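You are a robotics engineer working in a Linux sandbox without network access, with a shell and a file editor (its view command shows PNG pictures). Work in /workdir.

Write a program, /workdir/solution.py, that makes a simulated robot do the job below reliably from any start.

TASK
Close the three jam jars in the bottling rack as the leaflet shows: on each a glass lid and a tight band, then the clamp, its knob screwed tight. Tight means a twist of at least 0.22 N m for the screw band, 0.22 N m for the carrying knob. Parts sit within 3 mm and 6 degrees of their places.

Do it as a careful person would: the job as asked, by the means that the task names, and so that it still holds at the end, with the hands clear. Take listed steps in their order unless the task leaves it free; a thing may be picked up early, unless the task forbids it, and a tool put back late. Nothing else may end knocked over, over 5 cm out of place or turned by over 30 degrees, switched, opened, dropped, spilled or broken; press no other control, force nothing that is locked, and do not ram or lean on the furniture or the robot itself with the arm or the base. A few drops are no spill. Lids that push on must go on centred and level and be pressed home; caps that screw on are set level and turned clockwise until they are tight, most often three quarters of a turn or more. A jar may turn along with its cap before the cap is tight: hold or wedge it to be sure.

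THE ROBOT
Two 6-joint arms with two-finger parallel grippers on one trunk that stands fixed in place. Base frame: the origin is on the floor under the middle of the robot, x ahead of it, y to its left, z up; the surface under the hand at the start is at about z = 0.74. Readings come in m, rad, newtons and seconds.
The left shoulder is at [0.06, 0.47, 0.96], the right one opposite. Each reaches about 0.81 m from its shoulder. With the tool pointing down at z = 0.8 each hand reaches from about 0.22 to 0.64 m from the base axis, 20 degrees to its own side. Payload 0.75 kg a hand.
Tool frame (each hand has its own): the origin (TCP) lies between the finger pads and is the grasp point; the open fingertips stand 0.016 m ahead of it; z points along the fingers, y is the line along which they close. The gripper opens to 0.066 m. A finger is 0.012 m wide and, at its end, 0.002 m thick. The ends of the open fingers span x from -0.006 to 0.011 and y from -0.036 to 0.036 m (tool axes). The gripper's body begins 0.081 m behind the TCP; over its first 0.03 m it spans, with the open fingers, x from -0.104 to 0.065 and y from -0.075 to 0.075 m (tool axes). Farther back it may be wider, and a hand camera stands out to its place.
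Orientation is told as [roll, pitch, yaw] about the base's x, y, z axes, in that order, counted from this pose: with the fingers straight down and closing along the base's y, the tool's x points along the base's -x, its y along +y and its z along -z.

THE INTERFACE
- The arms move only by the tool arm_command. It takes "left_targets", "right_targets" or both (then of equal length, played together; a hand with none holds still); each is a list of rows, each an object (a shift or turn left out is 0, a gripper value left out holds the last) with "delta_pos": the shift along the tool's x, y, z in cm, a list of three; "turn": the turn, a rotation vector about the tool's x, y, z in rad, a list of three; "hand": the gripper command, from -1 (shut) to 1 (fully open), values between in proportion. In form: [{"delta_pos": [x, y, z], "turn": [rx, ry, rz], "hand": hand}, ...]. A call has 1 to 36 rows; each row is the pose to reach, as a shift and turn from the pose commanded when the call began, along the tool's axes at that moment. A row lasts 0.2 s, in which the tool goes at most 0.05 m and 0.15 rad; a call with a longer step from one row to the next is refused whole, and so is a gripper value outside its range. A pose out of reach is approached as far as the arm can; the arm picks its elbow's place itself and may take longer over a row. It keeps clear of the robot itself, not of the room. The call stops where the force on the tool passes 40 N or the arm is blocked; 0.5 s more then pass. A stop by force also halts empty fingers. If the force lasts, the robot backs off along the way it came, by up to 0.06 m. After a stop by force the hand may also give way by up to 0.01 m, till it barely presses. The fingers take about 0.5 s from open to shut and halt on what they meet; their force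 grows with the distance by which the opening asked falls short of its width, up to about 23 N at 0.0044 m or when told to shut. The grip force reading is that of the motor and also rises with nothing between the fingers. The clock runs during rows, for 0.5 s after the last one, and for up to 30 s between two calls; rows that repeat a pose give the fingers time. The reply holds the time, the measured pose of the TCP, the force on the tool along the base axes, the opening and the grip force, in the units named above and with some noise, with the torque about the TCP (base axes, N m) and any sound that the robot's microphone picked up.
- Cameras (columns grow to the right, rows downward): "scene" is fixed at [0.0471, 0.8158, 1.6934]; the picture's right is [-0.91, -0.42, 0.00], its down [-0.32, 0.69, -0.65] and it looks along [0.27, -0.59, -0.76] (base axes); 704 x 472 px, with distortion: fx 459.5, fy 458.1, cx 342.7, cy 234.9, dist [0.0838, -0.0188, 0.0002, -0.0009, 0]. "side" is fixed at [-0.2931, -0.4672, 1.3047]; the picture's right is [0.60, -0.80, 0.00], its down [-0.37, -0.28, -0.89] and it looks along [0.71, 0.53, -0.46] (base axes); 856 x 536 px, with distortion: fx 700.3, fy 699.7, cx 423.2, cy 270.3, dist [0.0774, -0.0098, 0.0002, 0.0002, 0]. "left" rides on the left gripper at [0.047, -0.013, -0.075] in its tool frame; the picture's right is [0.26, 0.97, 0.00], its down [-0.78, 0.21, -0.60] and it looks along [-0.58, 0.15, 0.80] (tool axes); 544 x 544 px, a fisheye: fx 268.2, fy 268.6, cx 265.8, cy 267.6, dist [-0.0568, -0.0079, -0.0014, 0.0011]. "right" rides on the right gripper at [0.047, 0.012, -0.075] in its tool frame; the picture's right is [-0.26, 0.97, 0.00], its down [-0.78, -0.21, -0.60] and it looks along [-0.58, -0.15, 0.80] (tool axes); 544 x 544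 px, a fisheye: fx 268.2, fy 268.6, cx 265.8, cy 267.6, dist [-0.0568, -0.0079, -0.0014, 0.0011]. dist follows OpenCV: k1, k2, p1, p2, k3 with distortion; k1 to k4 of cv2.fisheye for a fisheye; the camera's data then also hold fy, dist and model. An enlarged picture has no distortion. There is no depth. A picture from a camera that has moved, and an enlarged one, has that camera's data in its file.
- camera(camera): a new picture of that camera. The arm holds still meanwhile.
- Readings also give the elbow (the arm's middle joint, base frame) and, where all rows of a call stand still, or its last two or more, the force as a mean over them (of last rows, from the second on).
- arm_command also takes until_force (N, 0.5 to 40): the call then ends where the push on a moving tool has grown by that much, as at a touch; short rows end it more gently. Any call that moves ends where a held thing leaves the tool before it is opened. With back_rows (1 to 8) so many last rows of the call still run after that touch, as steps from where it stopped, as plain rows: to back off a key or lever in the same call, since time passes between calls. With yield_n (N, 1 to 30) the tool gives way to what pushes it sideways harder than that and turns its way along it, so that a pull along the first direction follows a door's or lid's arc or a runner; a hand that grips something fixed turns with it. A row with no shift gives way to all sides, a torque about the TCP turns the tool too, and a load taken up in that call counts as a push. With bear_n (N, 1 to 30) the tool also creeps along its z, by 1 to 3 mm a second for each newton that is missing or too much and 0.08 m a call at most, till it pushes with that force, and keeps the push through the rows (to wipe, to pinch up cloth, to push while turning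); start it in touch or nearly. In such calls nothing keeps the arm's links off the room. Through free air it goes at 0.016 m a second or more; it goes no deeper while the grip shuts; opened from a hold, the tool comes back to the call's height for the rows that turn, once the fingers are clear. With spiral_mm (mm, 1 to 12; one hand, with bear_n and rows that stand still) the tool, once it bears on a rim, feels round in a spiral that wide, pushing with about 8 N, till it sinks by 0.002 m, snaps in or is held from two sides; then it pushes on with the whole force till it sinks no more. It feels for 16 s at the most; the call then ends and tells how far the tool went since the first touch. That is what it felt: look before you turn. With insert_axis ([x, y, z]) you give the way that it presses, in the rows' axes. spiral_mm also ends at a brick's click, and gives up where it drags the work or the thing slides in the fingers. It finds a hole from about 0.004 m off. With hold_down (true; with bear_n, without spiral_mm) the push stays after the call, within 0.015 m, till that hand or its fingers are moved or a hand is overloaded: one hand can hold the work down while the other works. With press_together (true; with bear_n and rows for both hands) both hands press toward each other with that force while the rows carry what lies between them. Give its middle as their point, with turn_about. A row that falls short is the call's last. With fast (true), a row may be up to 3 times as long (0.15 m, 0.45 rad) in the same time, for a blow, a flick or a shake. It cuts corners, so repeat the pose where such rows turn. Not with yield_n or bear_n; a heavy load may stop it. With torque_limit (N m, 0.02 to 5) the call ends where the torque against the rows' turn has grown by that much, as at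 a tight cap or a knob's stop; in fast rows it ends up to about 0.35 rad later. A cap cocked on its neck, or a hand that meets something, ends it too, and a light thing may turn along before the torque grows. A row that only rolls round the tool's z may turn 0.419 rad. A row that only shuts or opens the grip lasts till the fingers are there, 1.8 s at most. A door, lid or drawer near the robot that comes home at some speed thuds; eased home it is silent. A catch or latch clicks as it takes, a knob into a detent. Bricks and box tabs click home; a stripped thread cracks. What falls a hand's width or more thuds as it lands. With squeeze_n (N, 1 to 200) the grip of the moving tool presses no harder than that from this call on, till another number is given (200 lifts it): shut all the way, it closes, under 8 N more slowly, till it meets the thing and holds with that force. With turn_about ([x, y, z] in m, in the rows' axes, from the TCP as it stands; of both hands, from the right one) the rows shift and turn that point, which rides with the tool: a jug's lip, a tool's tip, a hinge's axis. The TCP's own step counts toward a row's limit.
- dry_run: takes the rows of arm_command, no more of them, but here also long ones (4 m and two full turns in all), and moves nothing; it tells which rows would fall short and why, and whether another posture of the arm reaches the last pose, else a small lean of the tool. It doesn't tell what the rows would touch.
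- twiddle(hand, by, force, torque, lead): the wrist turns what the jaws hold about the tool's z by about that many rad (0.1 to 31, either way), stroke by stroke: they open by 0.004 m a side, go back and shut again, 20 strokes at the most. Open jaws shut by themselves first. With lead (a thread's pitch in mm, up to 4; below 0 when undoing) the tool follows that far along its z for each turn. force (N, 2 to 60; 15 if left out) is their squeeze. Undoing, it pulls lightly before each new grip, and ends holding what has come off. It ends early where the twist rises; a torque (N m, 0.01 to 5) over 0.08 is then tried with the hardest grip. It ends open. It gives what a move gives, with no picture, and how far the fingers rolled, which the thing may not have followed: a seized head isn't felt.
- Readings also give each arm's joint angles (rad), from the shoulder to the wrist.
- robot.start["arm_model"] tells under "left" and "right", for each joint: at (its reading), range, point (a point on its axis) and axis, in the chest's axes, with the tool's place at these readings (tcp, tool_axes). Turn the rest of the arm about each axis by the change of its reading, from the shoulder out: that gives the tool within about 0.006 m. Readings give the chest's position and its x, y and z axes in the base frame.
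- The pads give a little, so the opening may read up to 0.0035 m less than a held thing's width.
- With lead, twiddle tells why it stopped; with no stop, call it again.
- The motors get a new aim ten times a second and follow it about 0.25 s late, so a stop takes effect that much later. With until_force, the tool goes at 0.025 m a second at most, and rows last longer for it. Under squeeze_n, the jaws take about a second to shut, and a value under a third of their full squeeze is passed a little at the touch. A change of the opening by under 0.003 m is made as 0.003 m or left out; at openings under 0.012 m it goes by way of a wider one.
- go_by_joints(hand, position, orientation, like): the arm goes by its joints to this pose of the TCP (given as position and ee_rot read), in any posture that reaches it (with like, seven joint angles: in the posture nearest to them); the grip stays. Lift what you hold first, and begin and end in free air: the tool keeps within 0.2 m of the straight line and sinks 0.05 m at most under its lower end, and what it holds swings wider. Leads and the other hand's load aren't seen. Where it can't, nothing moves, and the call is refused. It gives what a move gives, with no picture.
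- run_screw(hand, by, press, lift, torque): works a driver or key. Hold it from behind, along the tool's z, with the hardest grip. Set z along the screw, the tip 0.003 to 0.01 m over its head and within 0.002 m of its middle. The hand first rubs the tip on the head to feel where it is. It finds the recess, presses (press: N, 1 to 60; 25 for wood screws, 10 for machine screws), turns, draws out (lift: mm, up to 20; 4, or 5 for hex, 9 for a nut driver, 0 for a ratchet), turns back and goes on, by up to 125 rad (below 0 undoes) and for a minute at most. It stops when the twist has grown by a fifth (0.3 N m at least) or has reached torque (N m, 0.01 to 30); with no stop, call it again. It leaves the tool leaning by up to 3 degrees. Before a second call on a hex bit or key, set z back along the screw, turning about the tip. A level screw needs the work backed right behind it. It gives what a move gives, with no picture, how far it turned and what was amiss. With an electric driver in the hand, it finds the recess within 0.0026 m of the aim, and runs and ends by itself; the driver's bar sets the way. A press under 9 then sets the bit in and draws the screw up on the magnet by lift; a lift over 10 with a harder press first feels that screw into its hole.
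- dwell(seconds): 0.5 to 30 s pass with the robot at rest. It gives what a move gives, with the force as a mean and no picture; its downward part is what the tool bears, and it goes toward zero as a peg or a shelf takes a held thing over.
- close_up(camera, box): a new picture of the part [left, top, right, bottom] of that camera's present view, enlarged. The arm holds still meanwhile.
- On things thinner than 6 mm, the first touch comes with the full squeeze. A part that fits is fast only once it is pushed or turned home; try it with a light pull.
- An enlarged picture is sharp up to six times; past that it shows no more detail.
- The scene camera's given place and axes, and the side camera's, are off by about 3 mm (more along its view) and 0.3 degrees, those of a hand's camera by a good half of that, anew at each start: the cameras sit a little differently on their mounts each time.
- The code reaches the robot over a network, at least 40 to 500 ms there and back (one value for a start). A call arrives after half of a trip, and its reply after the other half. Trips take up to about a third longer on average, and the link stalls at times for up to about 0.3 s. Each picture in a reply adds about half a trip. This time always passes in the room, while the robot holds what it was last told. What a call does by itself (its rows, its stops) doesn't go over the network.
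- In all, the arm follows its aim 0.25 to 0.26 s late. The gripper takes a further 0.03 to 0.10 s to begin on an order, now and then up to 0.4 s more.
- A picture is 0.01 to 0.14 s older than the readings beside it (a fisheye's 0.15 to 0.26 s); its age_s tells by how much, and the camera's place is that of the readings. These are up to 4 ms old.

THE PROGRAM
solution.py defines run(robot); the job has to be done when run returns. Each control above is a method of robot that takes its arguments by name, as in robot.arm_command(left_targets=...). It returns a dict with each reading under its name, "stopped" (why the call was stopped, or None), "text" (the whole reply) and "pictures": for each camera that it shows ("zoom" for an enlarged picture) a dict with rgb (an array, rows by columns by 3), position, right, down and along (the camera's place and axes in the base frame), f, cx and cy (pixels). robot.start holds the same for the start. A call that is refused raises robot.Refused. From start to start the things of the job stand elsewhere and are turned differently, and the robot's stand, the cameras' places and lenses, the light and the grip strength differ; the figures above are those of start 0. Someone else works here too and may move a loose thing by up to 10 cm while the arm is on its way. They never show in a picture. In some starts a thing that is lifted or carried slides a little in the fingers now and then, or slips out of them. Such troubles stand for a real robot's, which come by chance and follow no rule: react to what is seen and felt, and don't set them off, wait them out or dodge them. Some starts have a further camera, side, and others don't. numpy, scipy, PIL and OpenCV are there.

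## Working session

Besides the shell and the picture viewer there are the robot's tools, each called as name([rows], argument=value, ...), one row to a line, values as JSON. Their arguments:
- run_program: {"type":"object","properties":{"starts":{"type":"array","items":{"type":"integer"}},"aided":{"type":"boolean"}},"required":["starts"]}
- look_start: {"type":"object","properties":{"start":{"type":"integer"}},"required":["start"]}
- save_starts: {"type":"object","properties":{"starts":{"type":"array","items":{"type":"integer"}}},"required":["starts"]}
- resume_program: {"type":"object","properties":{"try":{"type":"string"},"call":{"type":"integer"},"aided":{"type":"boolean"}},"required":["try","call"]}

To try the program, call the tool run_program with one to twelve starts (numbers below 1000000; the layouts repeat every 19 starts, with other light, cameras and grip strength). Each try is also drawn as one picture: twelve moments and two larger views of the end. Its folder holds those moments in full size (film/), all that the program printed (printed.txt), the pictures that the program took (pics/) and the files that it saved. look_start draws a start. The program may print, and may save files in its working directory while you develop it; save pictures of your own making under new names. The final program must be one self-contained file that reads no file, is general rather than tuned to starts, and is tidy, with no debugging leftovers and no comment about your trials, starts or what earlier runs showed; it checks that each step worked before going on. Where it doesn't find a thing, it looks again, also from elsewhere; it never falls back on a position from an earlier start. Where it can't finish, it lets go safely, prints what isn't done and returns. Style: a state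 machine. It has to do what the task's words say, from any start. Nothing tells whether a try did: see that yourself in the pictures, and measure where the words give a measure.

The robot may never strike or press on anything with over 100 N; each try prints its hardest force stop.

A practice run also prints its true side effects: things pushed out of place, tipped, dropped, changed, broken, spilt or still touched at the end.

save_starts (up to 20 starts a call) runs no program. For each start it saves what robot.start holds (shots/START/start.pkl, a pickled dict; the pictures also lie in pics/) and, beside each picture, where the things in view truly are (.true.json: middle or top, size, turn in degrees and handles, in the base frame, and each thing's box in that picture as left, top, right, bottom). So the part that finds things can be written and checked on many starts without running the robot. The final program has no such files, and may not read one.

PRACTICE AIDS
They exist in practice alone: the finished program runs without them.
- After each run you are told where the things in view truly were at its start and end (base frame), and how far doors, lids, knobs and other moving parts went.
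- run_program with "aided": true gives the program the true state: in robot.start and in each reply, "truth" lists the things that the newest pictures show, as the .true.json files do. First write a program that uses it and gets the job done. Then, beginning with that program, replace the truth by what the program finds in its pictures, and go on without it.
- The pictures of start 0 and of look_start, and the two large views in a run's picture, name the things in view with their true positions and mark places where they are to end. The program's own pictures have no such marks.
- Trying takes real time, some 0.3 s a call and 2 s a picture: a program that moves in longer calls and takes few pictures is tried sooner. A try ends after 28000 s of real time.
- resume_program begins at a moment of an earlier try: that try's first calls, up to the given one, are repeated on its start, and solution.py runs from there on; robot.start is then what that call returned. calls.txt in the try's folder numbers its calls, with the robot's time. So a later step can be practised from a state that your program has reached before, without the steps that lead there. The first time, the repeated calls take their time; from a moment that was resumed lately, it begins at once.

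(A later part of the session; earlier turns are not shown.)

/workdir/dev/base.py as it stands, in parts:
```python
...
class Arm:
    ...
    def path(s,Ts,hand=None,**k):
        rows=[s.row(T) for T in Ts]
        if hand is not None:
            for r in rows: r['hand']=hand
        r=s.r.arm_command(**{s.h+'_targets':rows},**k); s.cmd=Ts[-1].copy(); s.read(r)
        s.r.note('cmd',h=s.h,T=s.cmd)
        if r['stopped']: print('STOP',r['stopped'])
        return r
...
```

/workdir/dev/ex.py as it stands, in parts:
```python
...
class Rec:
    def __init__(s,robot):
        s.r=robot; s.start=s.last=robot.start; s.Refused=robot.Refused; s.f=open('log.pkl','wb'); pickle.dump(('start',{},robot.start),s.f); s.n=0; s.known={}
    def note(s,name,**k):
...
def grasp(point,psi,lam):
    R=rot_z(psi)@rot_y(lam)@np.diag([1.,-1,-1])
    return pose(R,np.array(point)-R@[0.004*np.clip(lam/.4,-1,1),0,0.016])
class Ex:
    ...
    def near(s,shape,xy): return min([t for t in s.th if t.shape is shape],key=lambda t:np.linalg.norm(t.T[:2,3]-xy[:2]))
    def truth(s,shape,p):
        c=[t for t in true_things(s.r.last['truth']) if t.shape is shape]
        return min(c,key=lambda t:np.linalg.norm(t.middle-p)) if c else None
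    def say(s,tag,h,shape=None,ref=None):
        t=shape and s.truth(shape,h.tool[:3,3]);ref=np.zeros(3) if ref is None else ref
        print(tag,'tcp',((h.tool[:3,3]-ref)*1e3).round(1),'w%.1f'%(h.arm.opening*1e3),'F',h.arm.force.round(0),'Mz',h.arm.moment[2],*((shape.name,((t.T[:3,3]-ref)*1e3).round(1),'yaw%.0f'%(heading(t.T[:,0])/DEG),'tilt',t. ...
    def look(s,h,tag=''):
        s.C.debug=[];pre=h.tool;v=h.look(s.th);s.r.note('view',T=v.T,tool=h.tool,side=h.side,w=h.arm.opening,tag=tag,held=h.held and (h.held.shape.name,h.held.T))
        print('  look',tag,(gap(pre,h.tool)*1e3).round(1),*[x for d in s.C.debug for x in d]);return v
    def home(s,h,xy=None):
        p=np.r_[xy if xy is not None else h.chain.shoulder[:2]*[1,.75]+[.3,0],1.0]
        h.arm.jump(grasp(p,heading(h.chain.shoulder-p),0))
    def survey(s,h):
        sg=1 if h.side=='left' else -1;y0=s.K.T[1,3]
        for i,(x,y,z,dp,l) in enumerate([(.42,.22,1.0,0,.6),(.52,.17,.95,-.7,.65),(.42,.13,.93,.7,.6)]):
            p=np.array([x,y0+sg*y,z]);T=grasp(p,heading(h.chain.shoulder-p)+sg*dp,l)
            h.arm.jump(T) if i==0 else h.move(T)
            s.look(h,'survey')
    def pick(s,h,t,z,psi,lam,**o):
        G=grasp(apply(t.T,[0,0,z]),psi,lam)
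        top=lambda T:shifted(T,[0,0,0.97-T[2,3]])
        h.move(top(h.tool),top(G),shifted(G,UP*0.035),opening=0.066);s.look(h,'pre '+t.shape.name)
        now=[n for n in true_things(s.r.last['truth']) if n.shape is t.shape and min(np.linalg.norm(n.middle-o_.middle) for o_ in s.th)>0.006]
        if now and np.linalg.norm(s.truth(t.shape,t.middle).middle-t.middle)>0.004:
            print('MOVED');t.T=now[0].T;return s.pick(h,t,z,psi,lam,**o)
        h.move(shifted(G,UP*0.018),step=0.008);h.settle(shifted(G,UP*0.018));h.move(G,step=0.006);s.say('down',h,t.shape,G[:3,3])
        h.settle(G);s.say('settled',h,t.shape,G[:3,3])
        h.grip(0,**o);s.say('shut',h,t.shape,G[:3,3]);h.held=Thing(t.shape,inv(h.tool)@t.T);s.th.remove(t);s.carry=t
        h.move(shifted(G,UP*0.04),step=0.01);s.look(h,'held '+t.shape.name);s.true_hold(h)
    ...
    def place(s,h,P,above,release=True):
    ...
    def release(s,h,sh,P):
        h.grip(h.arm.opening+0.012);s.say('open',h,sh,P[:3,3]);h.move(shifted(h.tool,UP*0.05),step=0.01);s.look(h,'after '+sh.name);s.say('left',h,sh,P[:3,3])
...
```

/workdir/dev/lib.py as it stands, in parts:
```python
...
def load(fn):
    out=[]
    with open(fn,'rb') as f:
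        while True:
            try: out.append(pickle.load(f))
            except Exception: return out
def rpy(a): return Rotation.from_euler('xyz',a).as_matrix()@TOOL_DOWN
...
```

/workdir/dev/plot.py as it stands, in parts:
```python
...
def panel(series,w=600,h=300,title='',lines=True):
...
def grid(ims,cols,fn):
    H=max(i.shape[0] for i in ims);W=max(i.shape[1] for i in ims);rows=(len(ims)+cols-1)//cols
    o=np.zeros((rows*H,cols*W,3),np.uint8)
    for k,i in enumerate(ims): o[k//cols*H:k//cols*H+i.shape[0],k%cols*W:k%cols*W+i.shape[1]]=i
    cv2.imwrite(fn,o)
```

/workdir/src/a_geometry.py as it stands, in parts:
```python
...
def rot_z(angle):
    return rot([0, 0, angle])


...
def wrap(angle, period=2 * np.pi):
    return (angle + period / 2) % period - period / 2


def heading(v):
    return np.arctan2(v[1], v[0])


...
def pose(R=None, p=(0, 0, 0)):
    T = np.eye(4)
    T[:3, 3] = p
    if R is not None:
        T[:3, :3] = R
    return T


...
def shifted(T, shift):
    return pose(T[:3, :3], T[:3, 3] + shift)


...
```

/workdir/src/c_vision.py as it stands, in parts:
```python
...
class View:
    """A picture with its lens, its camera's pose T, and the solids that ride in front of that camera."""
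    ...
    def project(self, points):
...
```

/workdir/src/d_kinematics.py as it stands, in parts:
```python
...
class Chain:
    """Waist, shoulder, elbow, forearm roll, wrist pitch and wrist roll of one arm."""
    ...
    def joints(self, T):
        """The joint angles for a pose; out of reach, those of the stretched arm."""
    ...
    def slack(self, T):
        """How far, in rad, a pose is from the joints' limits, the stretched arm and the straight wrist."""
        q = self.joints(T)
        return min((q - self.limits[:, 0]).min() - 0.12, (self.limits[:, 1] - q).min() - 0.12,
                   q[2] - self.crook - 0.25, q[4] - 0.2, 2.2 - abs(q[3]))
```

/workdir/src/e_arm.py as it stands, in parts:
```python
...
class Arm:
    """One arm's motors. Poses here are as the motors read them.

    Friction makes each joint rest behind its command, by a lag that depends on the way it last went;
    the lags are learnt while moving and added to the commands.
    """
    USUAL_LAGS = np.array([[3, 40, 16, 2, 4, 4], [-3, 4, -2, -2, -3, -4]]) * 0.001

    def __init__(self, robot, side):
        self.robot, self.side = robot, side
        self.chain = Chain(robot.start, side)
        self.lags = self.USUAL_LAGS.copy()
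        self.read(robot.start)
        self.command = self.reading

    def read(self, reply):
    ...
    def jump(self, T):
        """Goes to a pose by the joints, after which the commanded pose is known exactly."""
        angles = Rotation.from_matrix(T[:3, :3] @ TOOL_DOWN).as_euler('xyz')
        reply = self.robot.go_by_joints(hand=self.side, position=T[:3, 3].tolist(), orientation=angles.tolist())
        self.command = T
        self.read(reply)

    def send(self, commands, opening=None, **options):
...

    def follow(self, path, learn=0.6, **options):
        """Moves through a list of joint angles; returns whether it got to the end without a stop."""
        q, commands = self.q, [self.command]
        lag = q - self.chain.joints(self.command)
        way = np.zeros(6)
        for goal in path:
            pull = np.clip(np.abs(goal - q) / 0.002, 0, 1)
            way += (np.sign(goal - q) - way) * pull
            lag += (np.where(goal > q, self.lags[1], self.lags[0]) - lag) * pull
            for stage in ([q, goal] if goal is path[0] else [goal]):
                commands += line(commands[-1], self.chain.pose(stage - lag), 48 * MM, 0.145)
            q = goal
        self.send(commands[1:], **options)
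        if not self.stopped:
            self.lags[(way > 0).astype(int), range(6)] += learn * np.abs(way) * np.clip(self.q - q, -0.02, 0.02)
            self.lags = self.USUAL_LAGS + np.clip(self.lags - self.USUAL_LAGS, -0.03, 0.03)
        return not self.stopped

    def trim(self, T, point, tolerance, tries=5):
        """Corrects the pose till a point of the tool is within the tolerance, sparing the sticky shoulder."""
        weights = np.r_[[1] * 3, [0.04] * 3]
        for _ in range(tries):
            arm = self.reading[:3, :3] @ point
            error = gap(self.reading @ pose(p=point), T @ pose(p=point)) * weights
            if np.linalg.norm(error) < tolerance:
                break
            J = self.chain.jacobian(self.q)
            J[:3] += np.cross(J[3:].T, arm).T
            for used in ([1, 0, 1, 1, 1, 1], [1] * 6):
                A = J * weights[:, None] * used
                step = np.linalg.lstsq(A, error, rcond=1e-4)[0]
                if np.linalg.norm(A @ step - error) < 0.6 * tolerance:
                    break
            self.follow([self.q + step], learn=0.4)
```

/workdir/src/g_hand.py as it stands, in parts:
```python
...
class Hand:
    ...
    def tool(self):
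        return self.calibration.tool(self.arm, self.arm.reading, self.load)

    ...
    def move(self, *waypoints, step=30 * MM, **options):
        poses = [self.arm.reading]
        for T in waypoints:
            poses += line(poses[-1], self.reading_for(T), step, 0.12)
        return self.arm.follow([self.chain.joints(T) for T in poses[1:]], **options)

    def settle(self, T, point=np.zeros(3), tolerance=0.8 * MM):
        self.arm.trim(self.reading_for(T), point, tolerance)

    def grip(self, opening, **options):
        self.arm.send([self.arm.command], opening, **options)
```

```bash
cd /workdir; for s in 46 65; do grep -A16 "pre band" runs/009_start$s/printed.txt | head -16| cut -c1-150; done; echo; grep -v "^stroke\|look" runs/009_start27/printed.txt | head -34 | cut -c1-120; grep -m3 "#" runs/009_start46/printed.txt
```

```text
  look pre band [  4.4   0.1   2.    1.8 -16.7  -4.4] rack 17 0.63 0.7 board 62 0.64 2.2
down tcp [ 2.6  0.5 -0.2] w66.0 F [-8. -5. 10.] Mz 0.03 band [  6.6   2.9 -22.8] yaw54 tilt 0
settled tcp [3.8 1.3 2.7] w66.0 F [ 3. -0. 10.] Mz 0.25 band [ 32.6 -19.1 -34.8] yaw92 tilt 1
shut tcp [ 5.1 -2.9  3. ] w0.0 F [ 6. -4. 12.] Mz 0.06 band [ 24.6  -4.1 -34.8] yaw85 tilt 1
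  look held band [-0.2  0.6  0.6  0.8 -1.1 -0. ] rack 89 0.3 4.2 board 46 0.29 2.1
  slip [ 14.1 -21.6  48.2] tilt 0
  look over band [ 0.8  0.1 -2.6 -7.3  1.5  2.5] rack 57 0.08 1.5 board 74 0.4 3.4
  slip [258.1 -68.2 -70.5] tilt 0
  look hover band [-0.  -0.5 -2.  -0.3  2.4  3.1] rack 167 0.3 17.4 board 29 0.52 0.9
hover tcp [-359.9 -359.5  201.5] w0.0 F [10.  8.  7.] Mz -0.08 band [-150. -198.  -80.] yaw112 tilt 0
in tcp [ -45.9 -161.6  192.3] w0.0 F [1. 2. 6.] Mz -0.08 band [-150. -198.  -80.] yaw112 tilt 0
in tcp [ -50.5 -154.7  188. ] w0.0 F [4. 3. 7.] Mz -0.09 band [-150. -198.  -80.] yaw112 tilt 0
in tcp [ -49.5 -154.2  185.3] w0.0 F [ 1. -1.  6.] Mz -0.12 band [-150. -198.  -80.] yaw112 tilt 0
saved band at call 113
Thu Dec 24 04:59:20 2026 [[  6.042  21.315  46.      8.458  23.616  34.   ]
 [ -7.969 -26.     -3.572 -24.     -4.881   1.482]]
  look pre band [  7.2   2.2   4.1   2.6 -33.4  -2.5] rack 29 0.62 2.4 board 59 0.69 5.6
down tcp [-0.4 -1.  -0.4] w66.0 F [-8. -5.  9.] Mz 0.04 band [  7.5   3.3 -22.3] yaw54 tilt 0
settled tcp [-0.1 -0.7  0.4] w66.0 F [ 10.   3. -15.] Mz 0.04 band [  7.5   3.3 -22.3] yaw54 tilt 0
shut tcp [-0.9 -0.4  0.8] w49.9 F [ 8.  5. -3.] Mz -0.1 band [  6.5   4.3 -21.3] yaw54 tilt 1
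  look held band [ 0.4 -0.6 -0.3 -3.   0.4  0.7] rack 2 0.02 0.0 board 39 0.61 0.8
  slip [-2.2  2.3 -0.5] tilt 1
  look over band [  3.2   1.9   1.2   9.  -14.8   4.8] rack 111 0.53 7.3 board 60 0.65 0.5
  slip [-0.8 -2.5 -0.5] tilt 1
  look hover band [-4.7 -1.  -1.5  4.7 -2.5  1.3] rack 63 0.33 5.1 board 73 0.64 11.0
hover tcp [-154.4 -773.9  239.8] w49.9 F [-13.  21. -10.] Mz -0.21 band [-144.  -761.9  215. ] yaw84 tilt 3
in tcp [ -36.7 -318.2  123.1] w49.9 F [-13.  -5.   2.] Mz 0.05 band [ -29.  -314.9   97. ] yaw51 tilt 2
in tcp [ -35.2 -319.   119.1] w49.9 F [-16.  -6.  -1.] Mz -0.03 band [ -27.  -314.9   93. ] yaw51 tilt 2
in tcp [ -34.8 -318.9  112.2] w49.9 F [-15.  -5.   0.] Mz 0.06 band [ -28.  -314.9   86. ] yaw52 tilt 1
saved band at call 118
Thu Dec 24 05:00:14 2026 [[  1.059  59.468  32.02    8.769  27.246  34.   ]
 [-33.    -18.    -23.042 -32.    -18.944 -28.745]]

down tcp [-0.2  1.5 -3.1] w65.9 F [ 3. -1.  6.] Mz 0.0 jar [  7.9  -2.5 -77.3] yaw-123 tilt 0
settled tcp [ 1.8 -1.6  2.9] w65.9 F [-13.   5.   5.] Mz 0.03 jar [  7.9  -2.5 -77.3] yaw-123 tilt 0
shut tcp [ 2.3 -1.7  3.8] w42.5 F [-4.  2.  4.] Mz -0.09 jar [  7.9  -4.5 -77.3] yaw-124 tilt 0
  slip [-0.6  0.2  0.5] tilt 1
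  slip [ 0.7 -1.6 -4.4] tilt 0
hover tcp [ -1.    0.  106.6] w42.5 F [-17.  23.   0.] Mz -0.22 jar [ 1.1  0.1 28. ] yaw-120 tilt 0
in tcp [ -1.3   1.1 101.1] w42.5 F [  8. -10.  -0.] Mz 0.26 jar [ 2.1  0.1 23. ] yaw-120 tilt 1
in tcp [-2.5  0.6 95.9] w42.5 F [-3. -0.  6.] Mz 0.37 jar [ 1.1  0.1 18. ] yaw-121 tilt 1
in tcp [ 0.   0.2 96.7] w42.5 F [-18.  20.  10.] Mz 0.45 jar [ 2.1 -0.9 19. ] yaw-121 tilt 2
in tcp [-0.1 -0.2 83.5] w42.5 F [ 1. -0.  3.] Mz 0.16 jar [ 1.1 -0.9  6. ] yaw-121 tilt 3
open tcp [-2.4 -1.5 81.9] w54.4 F [-9. 13.  3.] Mz -0.18 jar [1.1 0.1 0. ] yaw-120 tilt 0
left tcp [ -1.4  -3.1 130.5] w54.4 F [ 1. -0. -8.] Mz -0.23 jar [1.1 0.1 0. ] yaw-120 tilt 0
down tcp [1.8 0.1 1.3] w65.9 F [-9.  5.  8.] Mz -0.26 lid [  2.8  -7.7 -20.8] yaw-134 tilt 0
settled tcp [-0.1  0.3 -0.2] w65.9 F [-1.  0.  5.] Mz -0.09 lid [  2.8  -7.7 -20.8] yaw-134 tilt 0
shut tcp [-0.   0.2 -0.3] w41.1 F [-2. -1.  5.] Mz 0.1 lid [  0.8  -8.7 -20.8] yaw-134 tilt 0
  slip [ 0.1 -2.3 -0.4] tilt 1
  slip [ 2.   1.1 -2. ] tilt 1
hover tcp [-4.1  0.8 30.6] w41.1 F [ 2. -3. -7.] Mz 0.11 lid [-0. -2. 10.] yaw-78 tilt 0
in tcp [-5.6  2.1 26.1] w41.1 F [ 14. -18.  -5.] Mz 0.26 lid [-0. -1.  6.] yaw-78 tilt 0
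in tcp [-5.   2.  22.3] w41.1 F [-6.  7.  5.] Mz 0.27 lid [-0. -1.  3.] yaw-78 tilt 0
open tcp [-5.9  1.7 18.7] w52.9 F [-6. 10.  4.] Mz 0.07 lid [-0. -1. -2.] yaw-80 tilt 0
left tcp [-5.3  2.  65. ] w52.9 F [ 1.  1. -8.] Mz -0.19 lid [-0. -1. -2.] yaw-80 tilt 0
down tcp [3.8 2.3 2. ] w65.9 F [-8. -2.  9.] Mz -0.12 band [  7.5   3.3 -22.3] yaw54 tilt 0
settled tcp [-0.5 -0.3 -1.3] w65.9 F [5. 3. 6.] Mz -0.1 band [  7.5   3.3 -22.3] yaw54 tilt 0
shut tcp [-0.9 -0.5 -1.7] w49.6 F [3. 2. 6.] Mz 0.02 band [  6.5   4.3 -22.3] yaw54 tilt 2
  slip [-3.8  2.   0.2] tilt 1
  slip [-0.9 -0.5  2.8] tilt 3
hover tcp [-13.6  -5.8  33.6] w49.6 F [-11. -15.  -1.] Mz -0.1 band [-0. -1. 16.] yaw42 tilt 2
in tcp [-14.3  -5.4  30.6] w49.6 F [5. 6. 5.] Mz -0.22 band [-0. -1. 12.] yaw42 tilt 2
in tcp [-15.7  -5.   22.6] w49.6 F [-15. -19.   4.] Mz -0.23 band [-2.  0.  4.] yaw42 tilt 3
in tcp [-13.3  -5.2  19.1] w49.6 F [-16. -20.   5.] Mz -0.24 band [ 1. -1.  1.] yaw42 tilt 1
saved band at call 97
Thu Dec 24 04:55:41 2026 [[ 0.681 38.119 15.338  5.37   3.079 15.821]
 [-1.644  3.615  0.688 -8.436 -1.267 -5.955]]
```

View /workdir/runs/009_start27/film.png

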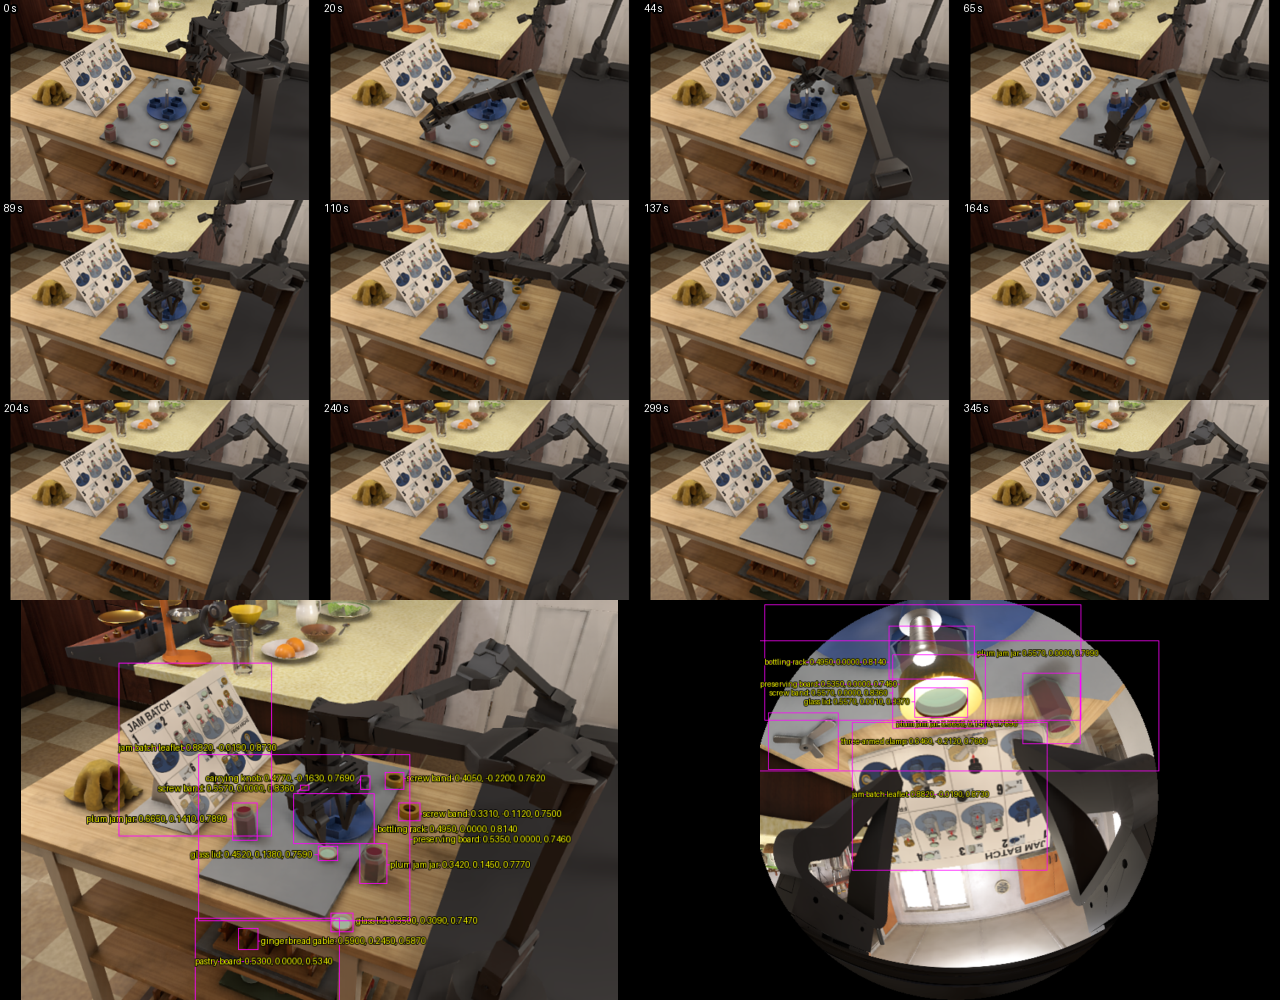

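```bash
cd /workdir
cat > t.py <<'E'
import sys; sys.path.insert(0,'dev')
from lib import *
rows=[]
for s in (8,27,46,65):
    L=load(f'runs/009_start{s}/log.pkl');K={h:Chain(L[0][2],h) for h in ('left','right')};prev=L[0][2];cur=prev
    for n,k,r in L:
        if n in('arm_command','go_by_joints'): prev,cur,args=cur,r,k
        if n=='cmd' and (s<40 or k['h']=='left'):
            h=k['h'];R=args[h+'_targets'];P=[pose(rot(x['turn']),np.array(x['delta_pos'])/100) for x in R];c0=k['T']@inv(P[-1])
            C=np.array([K[h].joints(c0@p) for p in [np.eye(4)]+P]);rd=lambda r:K[h].joints(pose(rpy(r[h+'_ee_rot']),r[h+'_position']))
            if len(R)>1 and (cur[h+'_gripper_width']>0.055 or cur[h+'_position'][2]>0.88) and abs(rd(cur)[4])>0.25: rows.append((s,rd(cur),rd(cur)-rd(prev),C[-1]-C[-2],rd(cur)-C[-1]))
    del L
S,Q,DQ,V,LAG=[np.array(x) for x in zip(*rows)]
f=lambda x:np.arcsinh(x/0.004)
grid([panel([(f(V[m,j]),np.clip(LAG[m,j]*1e3,-30,70)) for m in [(S==s)&(abs(DQ[:,j])>0.004) for s in (8,27,46,65)]],w=600,h=400,title=str(j),lines=False) for j in range(6)],3,'tmp/a.png')
E
python3 t.py
```

```text
(no output)
```

View /workdir/tmp/a.png

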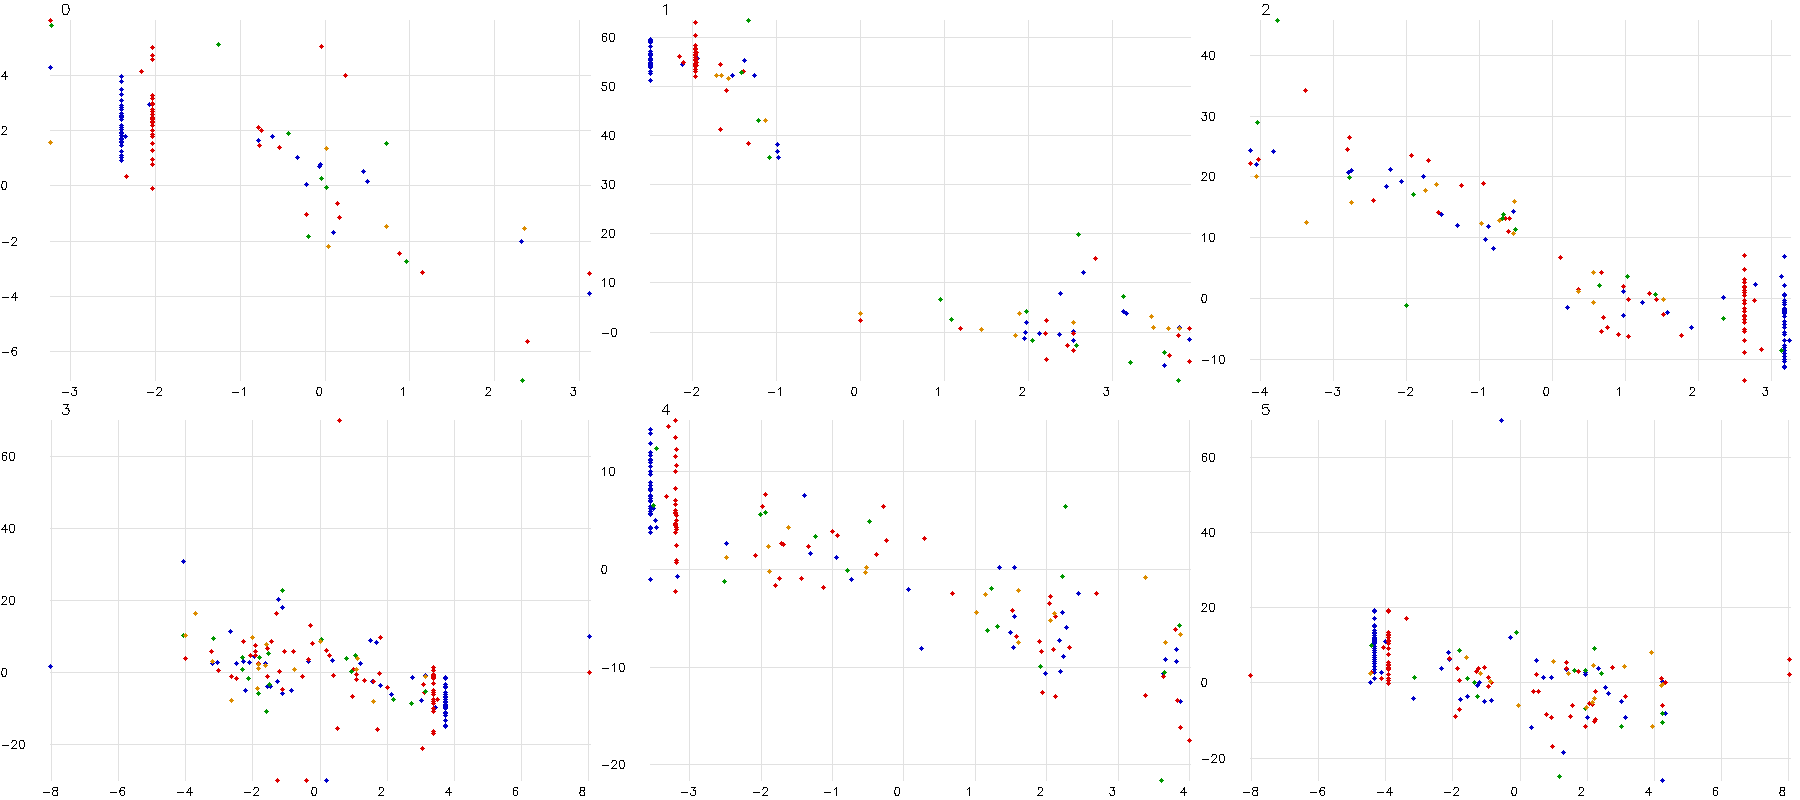

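```bash
cd /workdir && python3 - <<'E'
s=open('dev/ex.py').read()
s=s.replace("""            s.n+=1
""","""            s.n+=1
            if time.time()-s.t0>s.limit: raise SystemExit('time limit')
""").replace("s.n=0; s.known={}","s.n=0; s.t0=time.time(); s.limit=480")
a=s.index("    def survey(s,h):");b=s.index("    def pick(")
s=s[:a]+"""    def vantage(s,h,target,dpsi,dist,lam0=-15):
        for lam in range(lam0,70,3):
            R=grasp(target,heading(h.chain.shoulder-target)+dpsi,lam*DEG)[:3,:3]
            T=pose(R,target-R@(np.array([.047,0,-.075])+dist*np.array([-.3,0,.954])))
            if h.chain.slack(T)>0.2: return T
    def survey(s,h):
        sg=1 if h.side=='left' else -1;y0=s.K.T[1,3]
        for i,(x,y,z,dp,d) in enumerate([(.48,.1,.76,0,.36),(.40,.24,.76,.7,.32),(.62,.26,.76,.2,.32),(.50,.22,.76,-.9,.32),(.495,0,.8,-.6,.3),(.495,0,.8,.6,.3)]):
            T=s.vantage(h,np.array([x,y0+sg*y,z]),sg*dp,d)
            if T is None: print('no vantage',i);continue
            T[2,3]=max(T[2,3],0.95)
            h.arm.jump(T) if i==0 else h.move(T)
            h.arm.send([h.arm.command]);s.look(h,'survey')
"""+s[b:]
s=s.replace("top=lambda T:shifted(T,[0,0,0.97-T[2,3]])","top=lambda T:shifted(T,[0,0,0.94-T[2,3]])")
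open('dev/ex.py','w').write(s)
s=open('src/e_arm.py').read()
s=s.replace("[[3, 40, 16, 2, 4, 4], [-3, 4, -2, -2, -3, -4]]","[[2, 48, 17, 2, 3, 2], [-2, 1, -1, -2, -4, -2]]").replace("learn=0.6","learn=0.3").replace("learn=0.4","learn=0.3")
open('src/e_arm.py','w').write(s)
E
cat > solution.py <<'E'
import sys,os; sys.path.insert(0,'/workdir/dev')
from ex import *
def run(robot):
    n=int(os.getcwd().split('start')[-1])
    e=Ex(robot);L,R=e.L,e.R
    rad=lambda h,T:heading(h.chain.shoulder-T[:3,3])
    e.home(L,[.25,.6]);e.survey(R)
    if n%19!=8:
        e.home(R,[.25,-.5]);e.r.camera(camera='scene');e.survey(L)
        for t in e.th:
            if t.shape is JAR and t.tilt>40:
                for dp in (-.5,.5):
                    T=e.vantage(L,t.middle,dp,.26);T[2,3]=max(T[2,3],0.89);L.move(T);L.arm.send([L.arm.command]);e.look(L,'odd')
                u=View(robot.start['pictures']['scene']).project(t.middle);e.home(L,[.25,.6]);e.r.close_up(camera='scene',box=[int(x) for x in (*(u-50),*(u+50))])
        return
    off=np.array([1,-1,0])*[0,0.0012][n//19%2];lam=28*DEG
    c=e.near(CLAMP,np.zeros(2));y=heading(c.T[:,0]);d=wrap(rad(R,e.K.T)-rad(R,c.T)+y,120*DEG);a=rad(R,c.T)+d/2;psi=rad(R,e.K.T)-d/2;print(d/DEG)
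    e.pick(R,c,0.006,a,lam)
    e.place(R,pose(rot_z(y+psi-a),e.K.T[:3,3]+UP*.095+off),0.033)
    k=e.near(KNOB,np.zeros(2));a=-100*DEG;r0=rad(R,e.K.T);hi,lo=r0+40*DEG,r0-40*DEG;psi=hi
    e.pick(R,k,0.021,a,lam)
    e.place(R,pose(rot_z(psi-a)@k.T[:3,:3],e.K.T[:3,3]+UP*.113+off),0.016,False);P=e.K.T
    for i in range(20):
        z=e.truth(KNOB,R.tool[:3,3]).T[2,3]+0.021;G=lambda a:grasp([*P[:2,3],z],a,lam)
        if i: R.grip(0.046);R.move(*[G(a) for a in np.linspace(psi,hi,13)[1:]]);R.settle(G(hi),tolerance=0.0012);R.grip(0)
        R.move(*[G(a) for a in np.linspace(hi,lo,15)[1:]],learn=0,torque_limit=0.3);psi=heading(R.tool[:,0]);e.say('stroke',R,KNOB,P[:3,3]);e.say('      ',R,CLAMP,P[:3,3])
        if R.arm.stopped: break
    e.release(R,KNOB,P);e.say('',R,CLAMP,P[:3,3])
E
```

```text
(no output)
```

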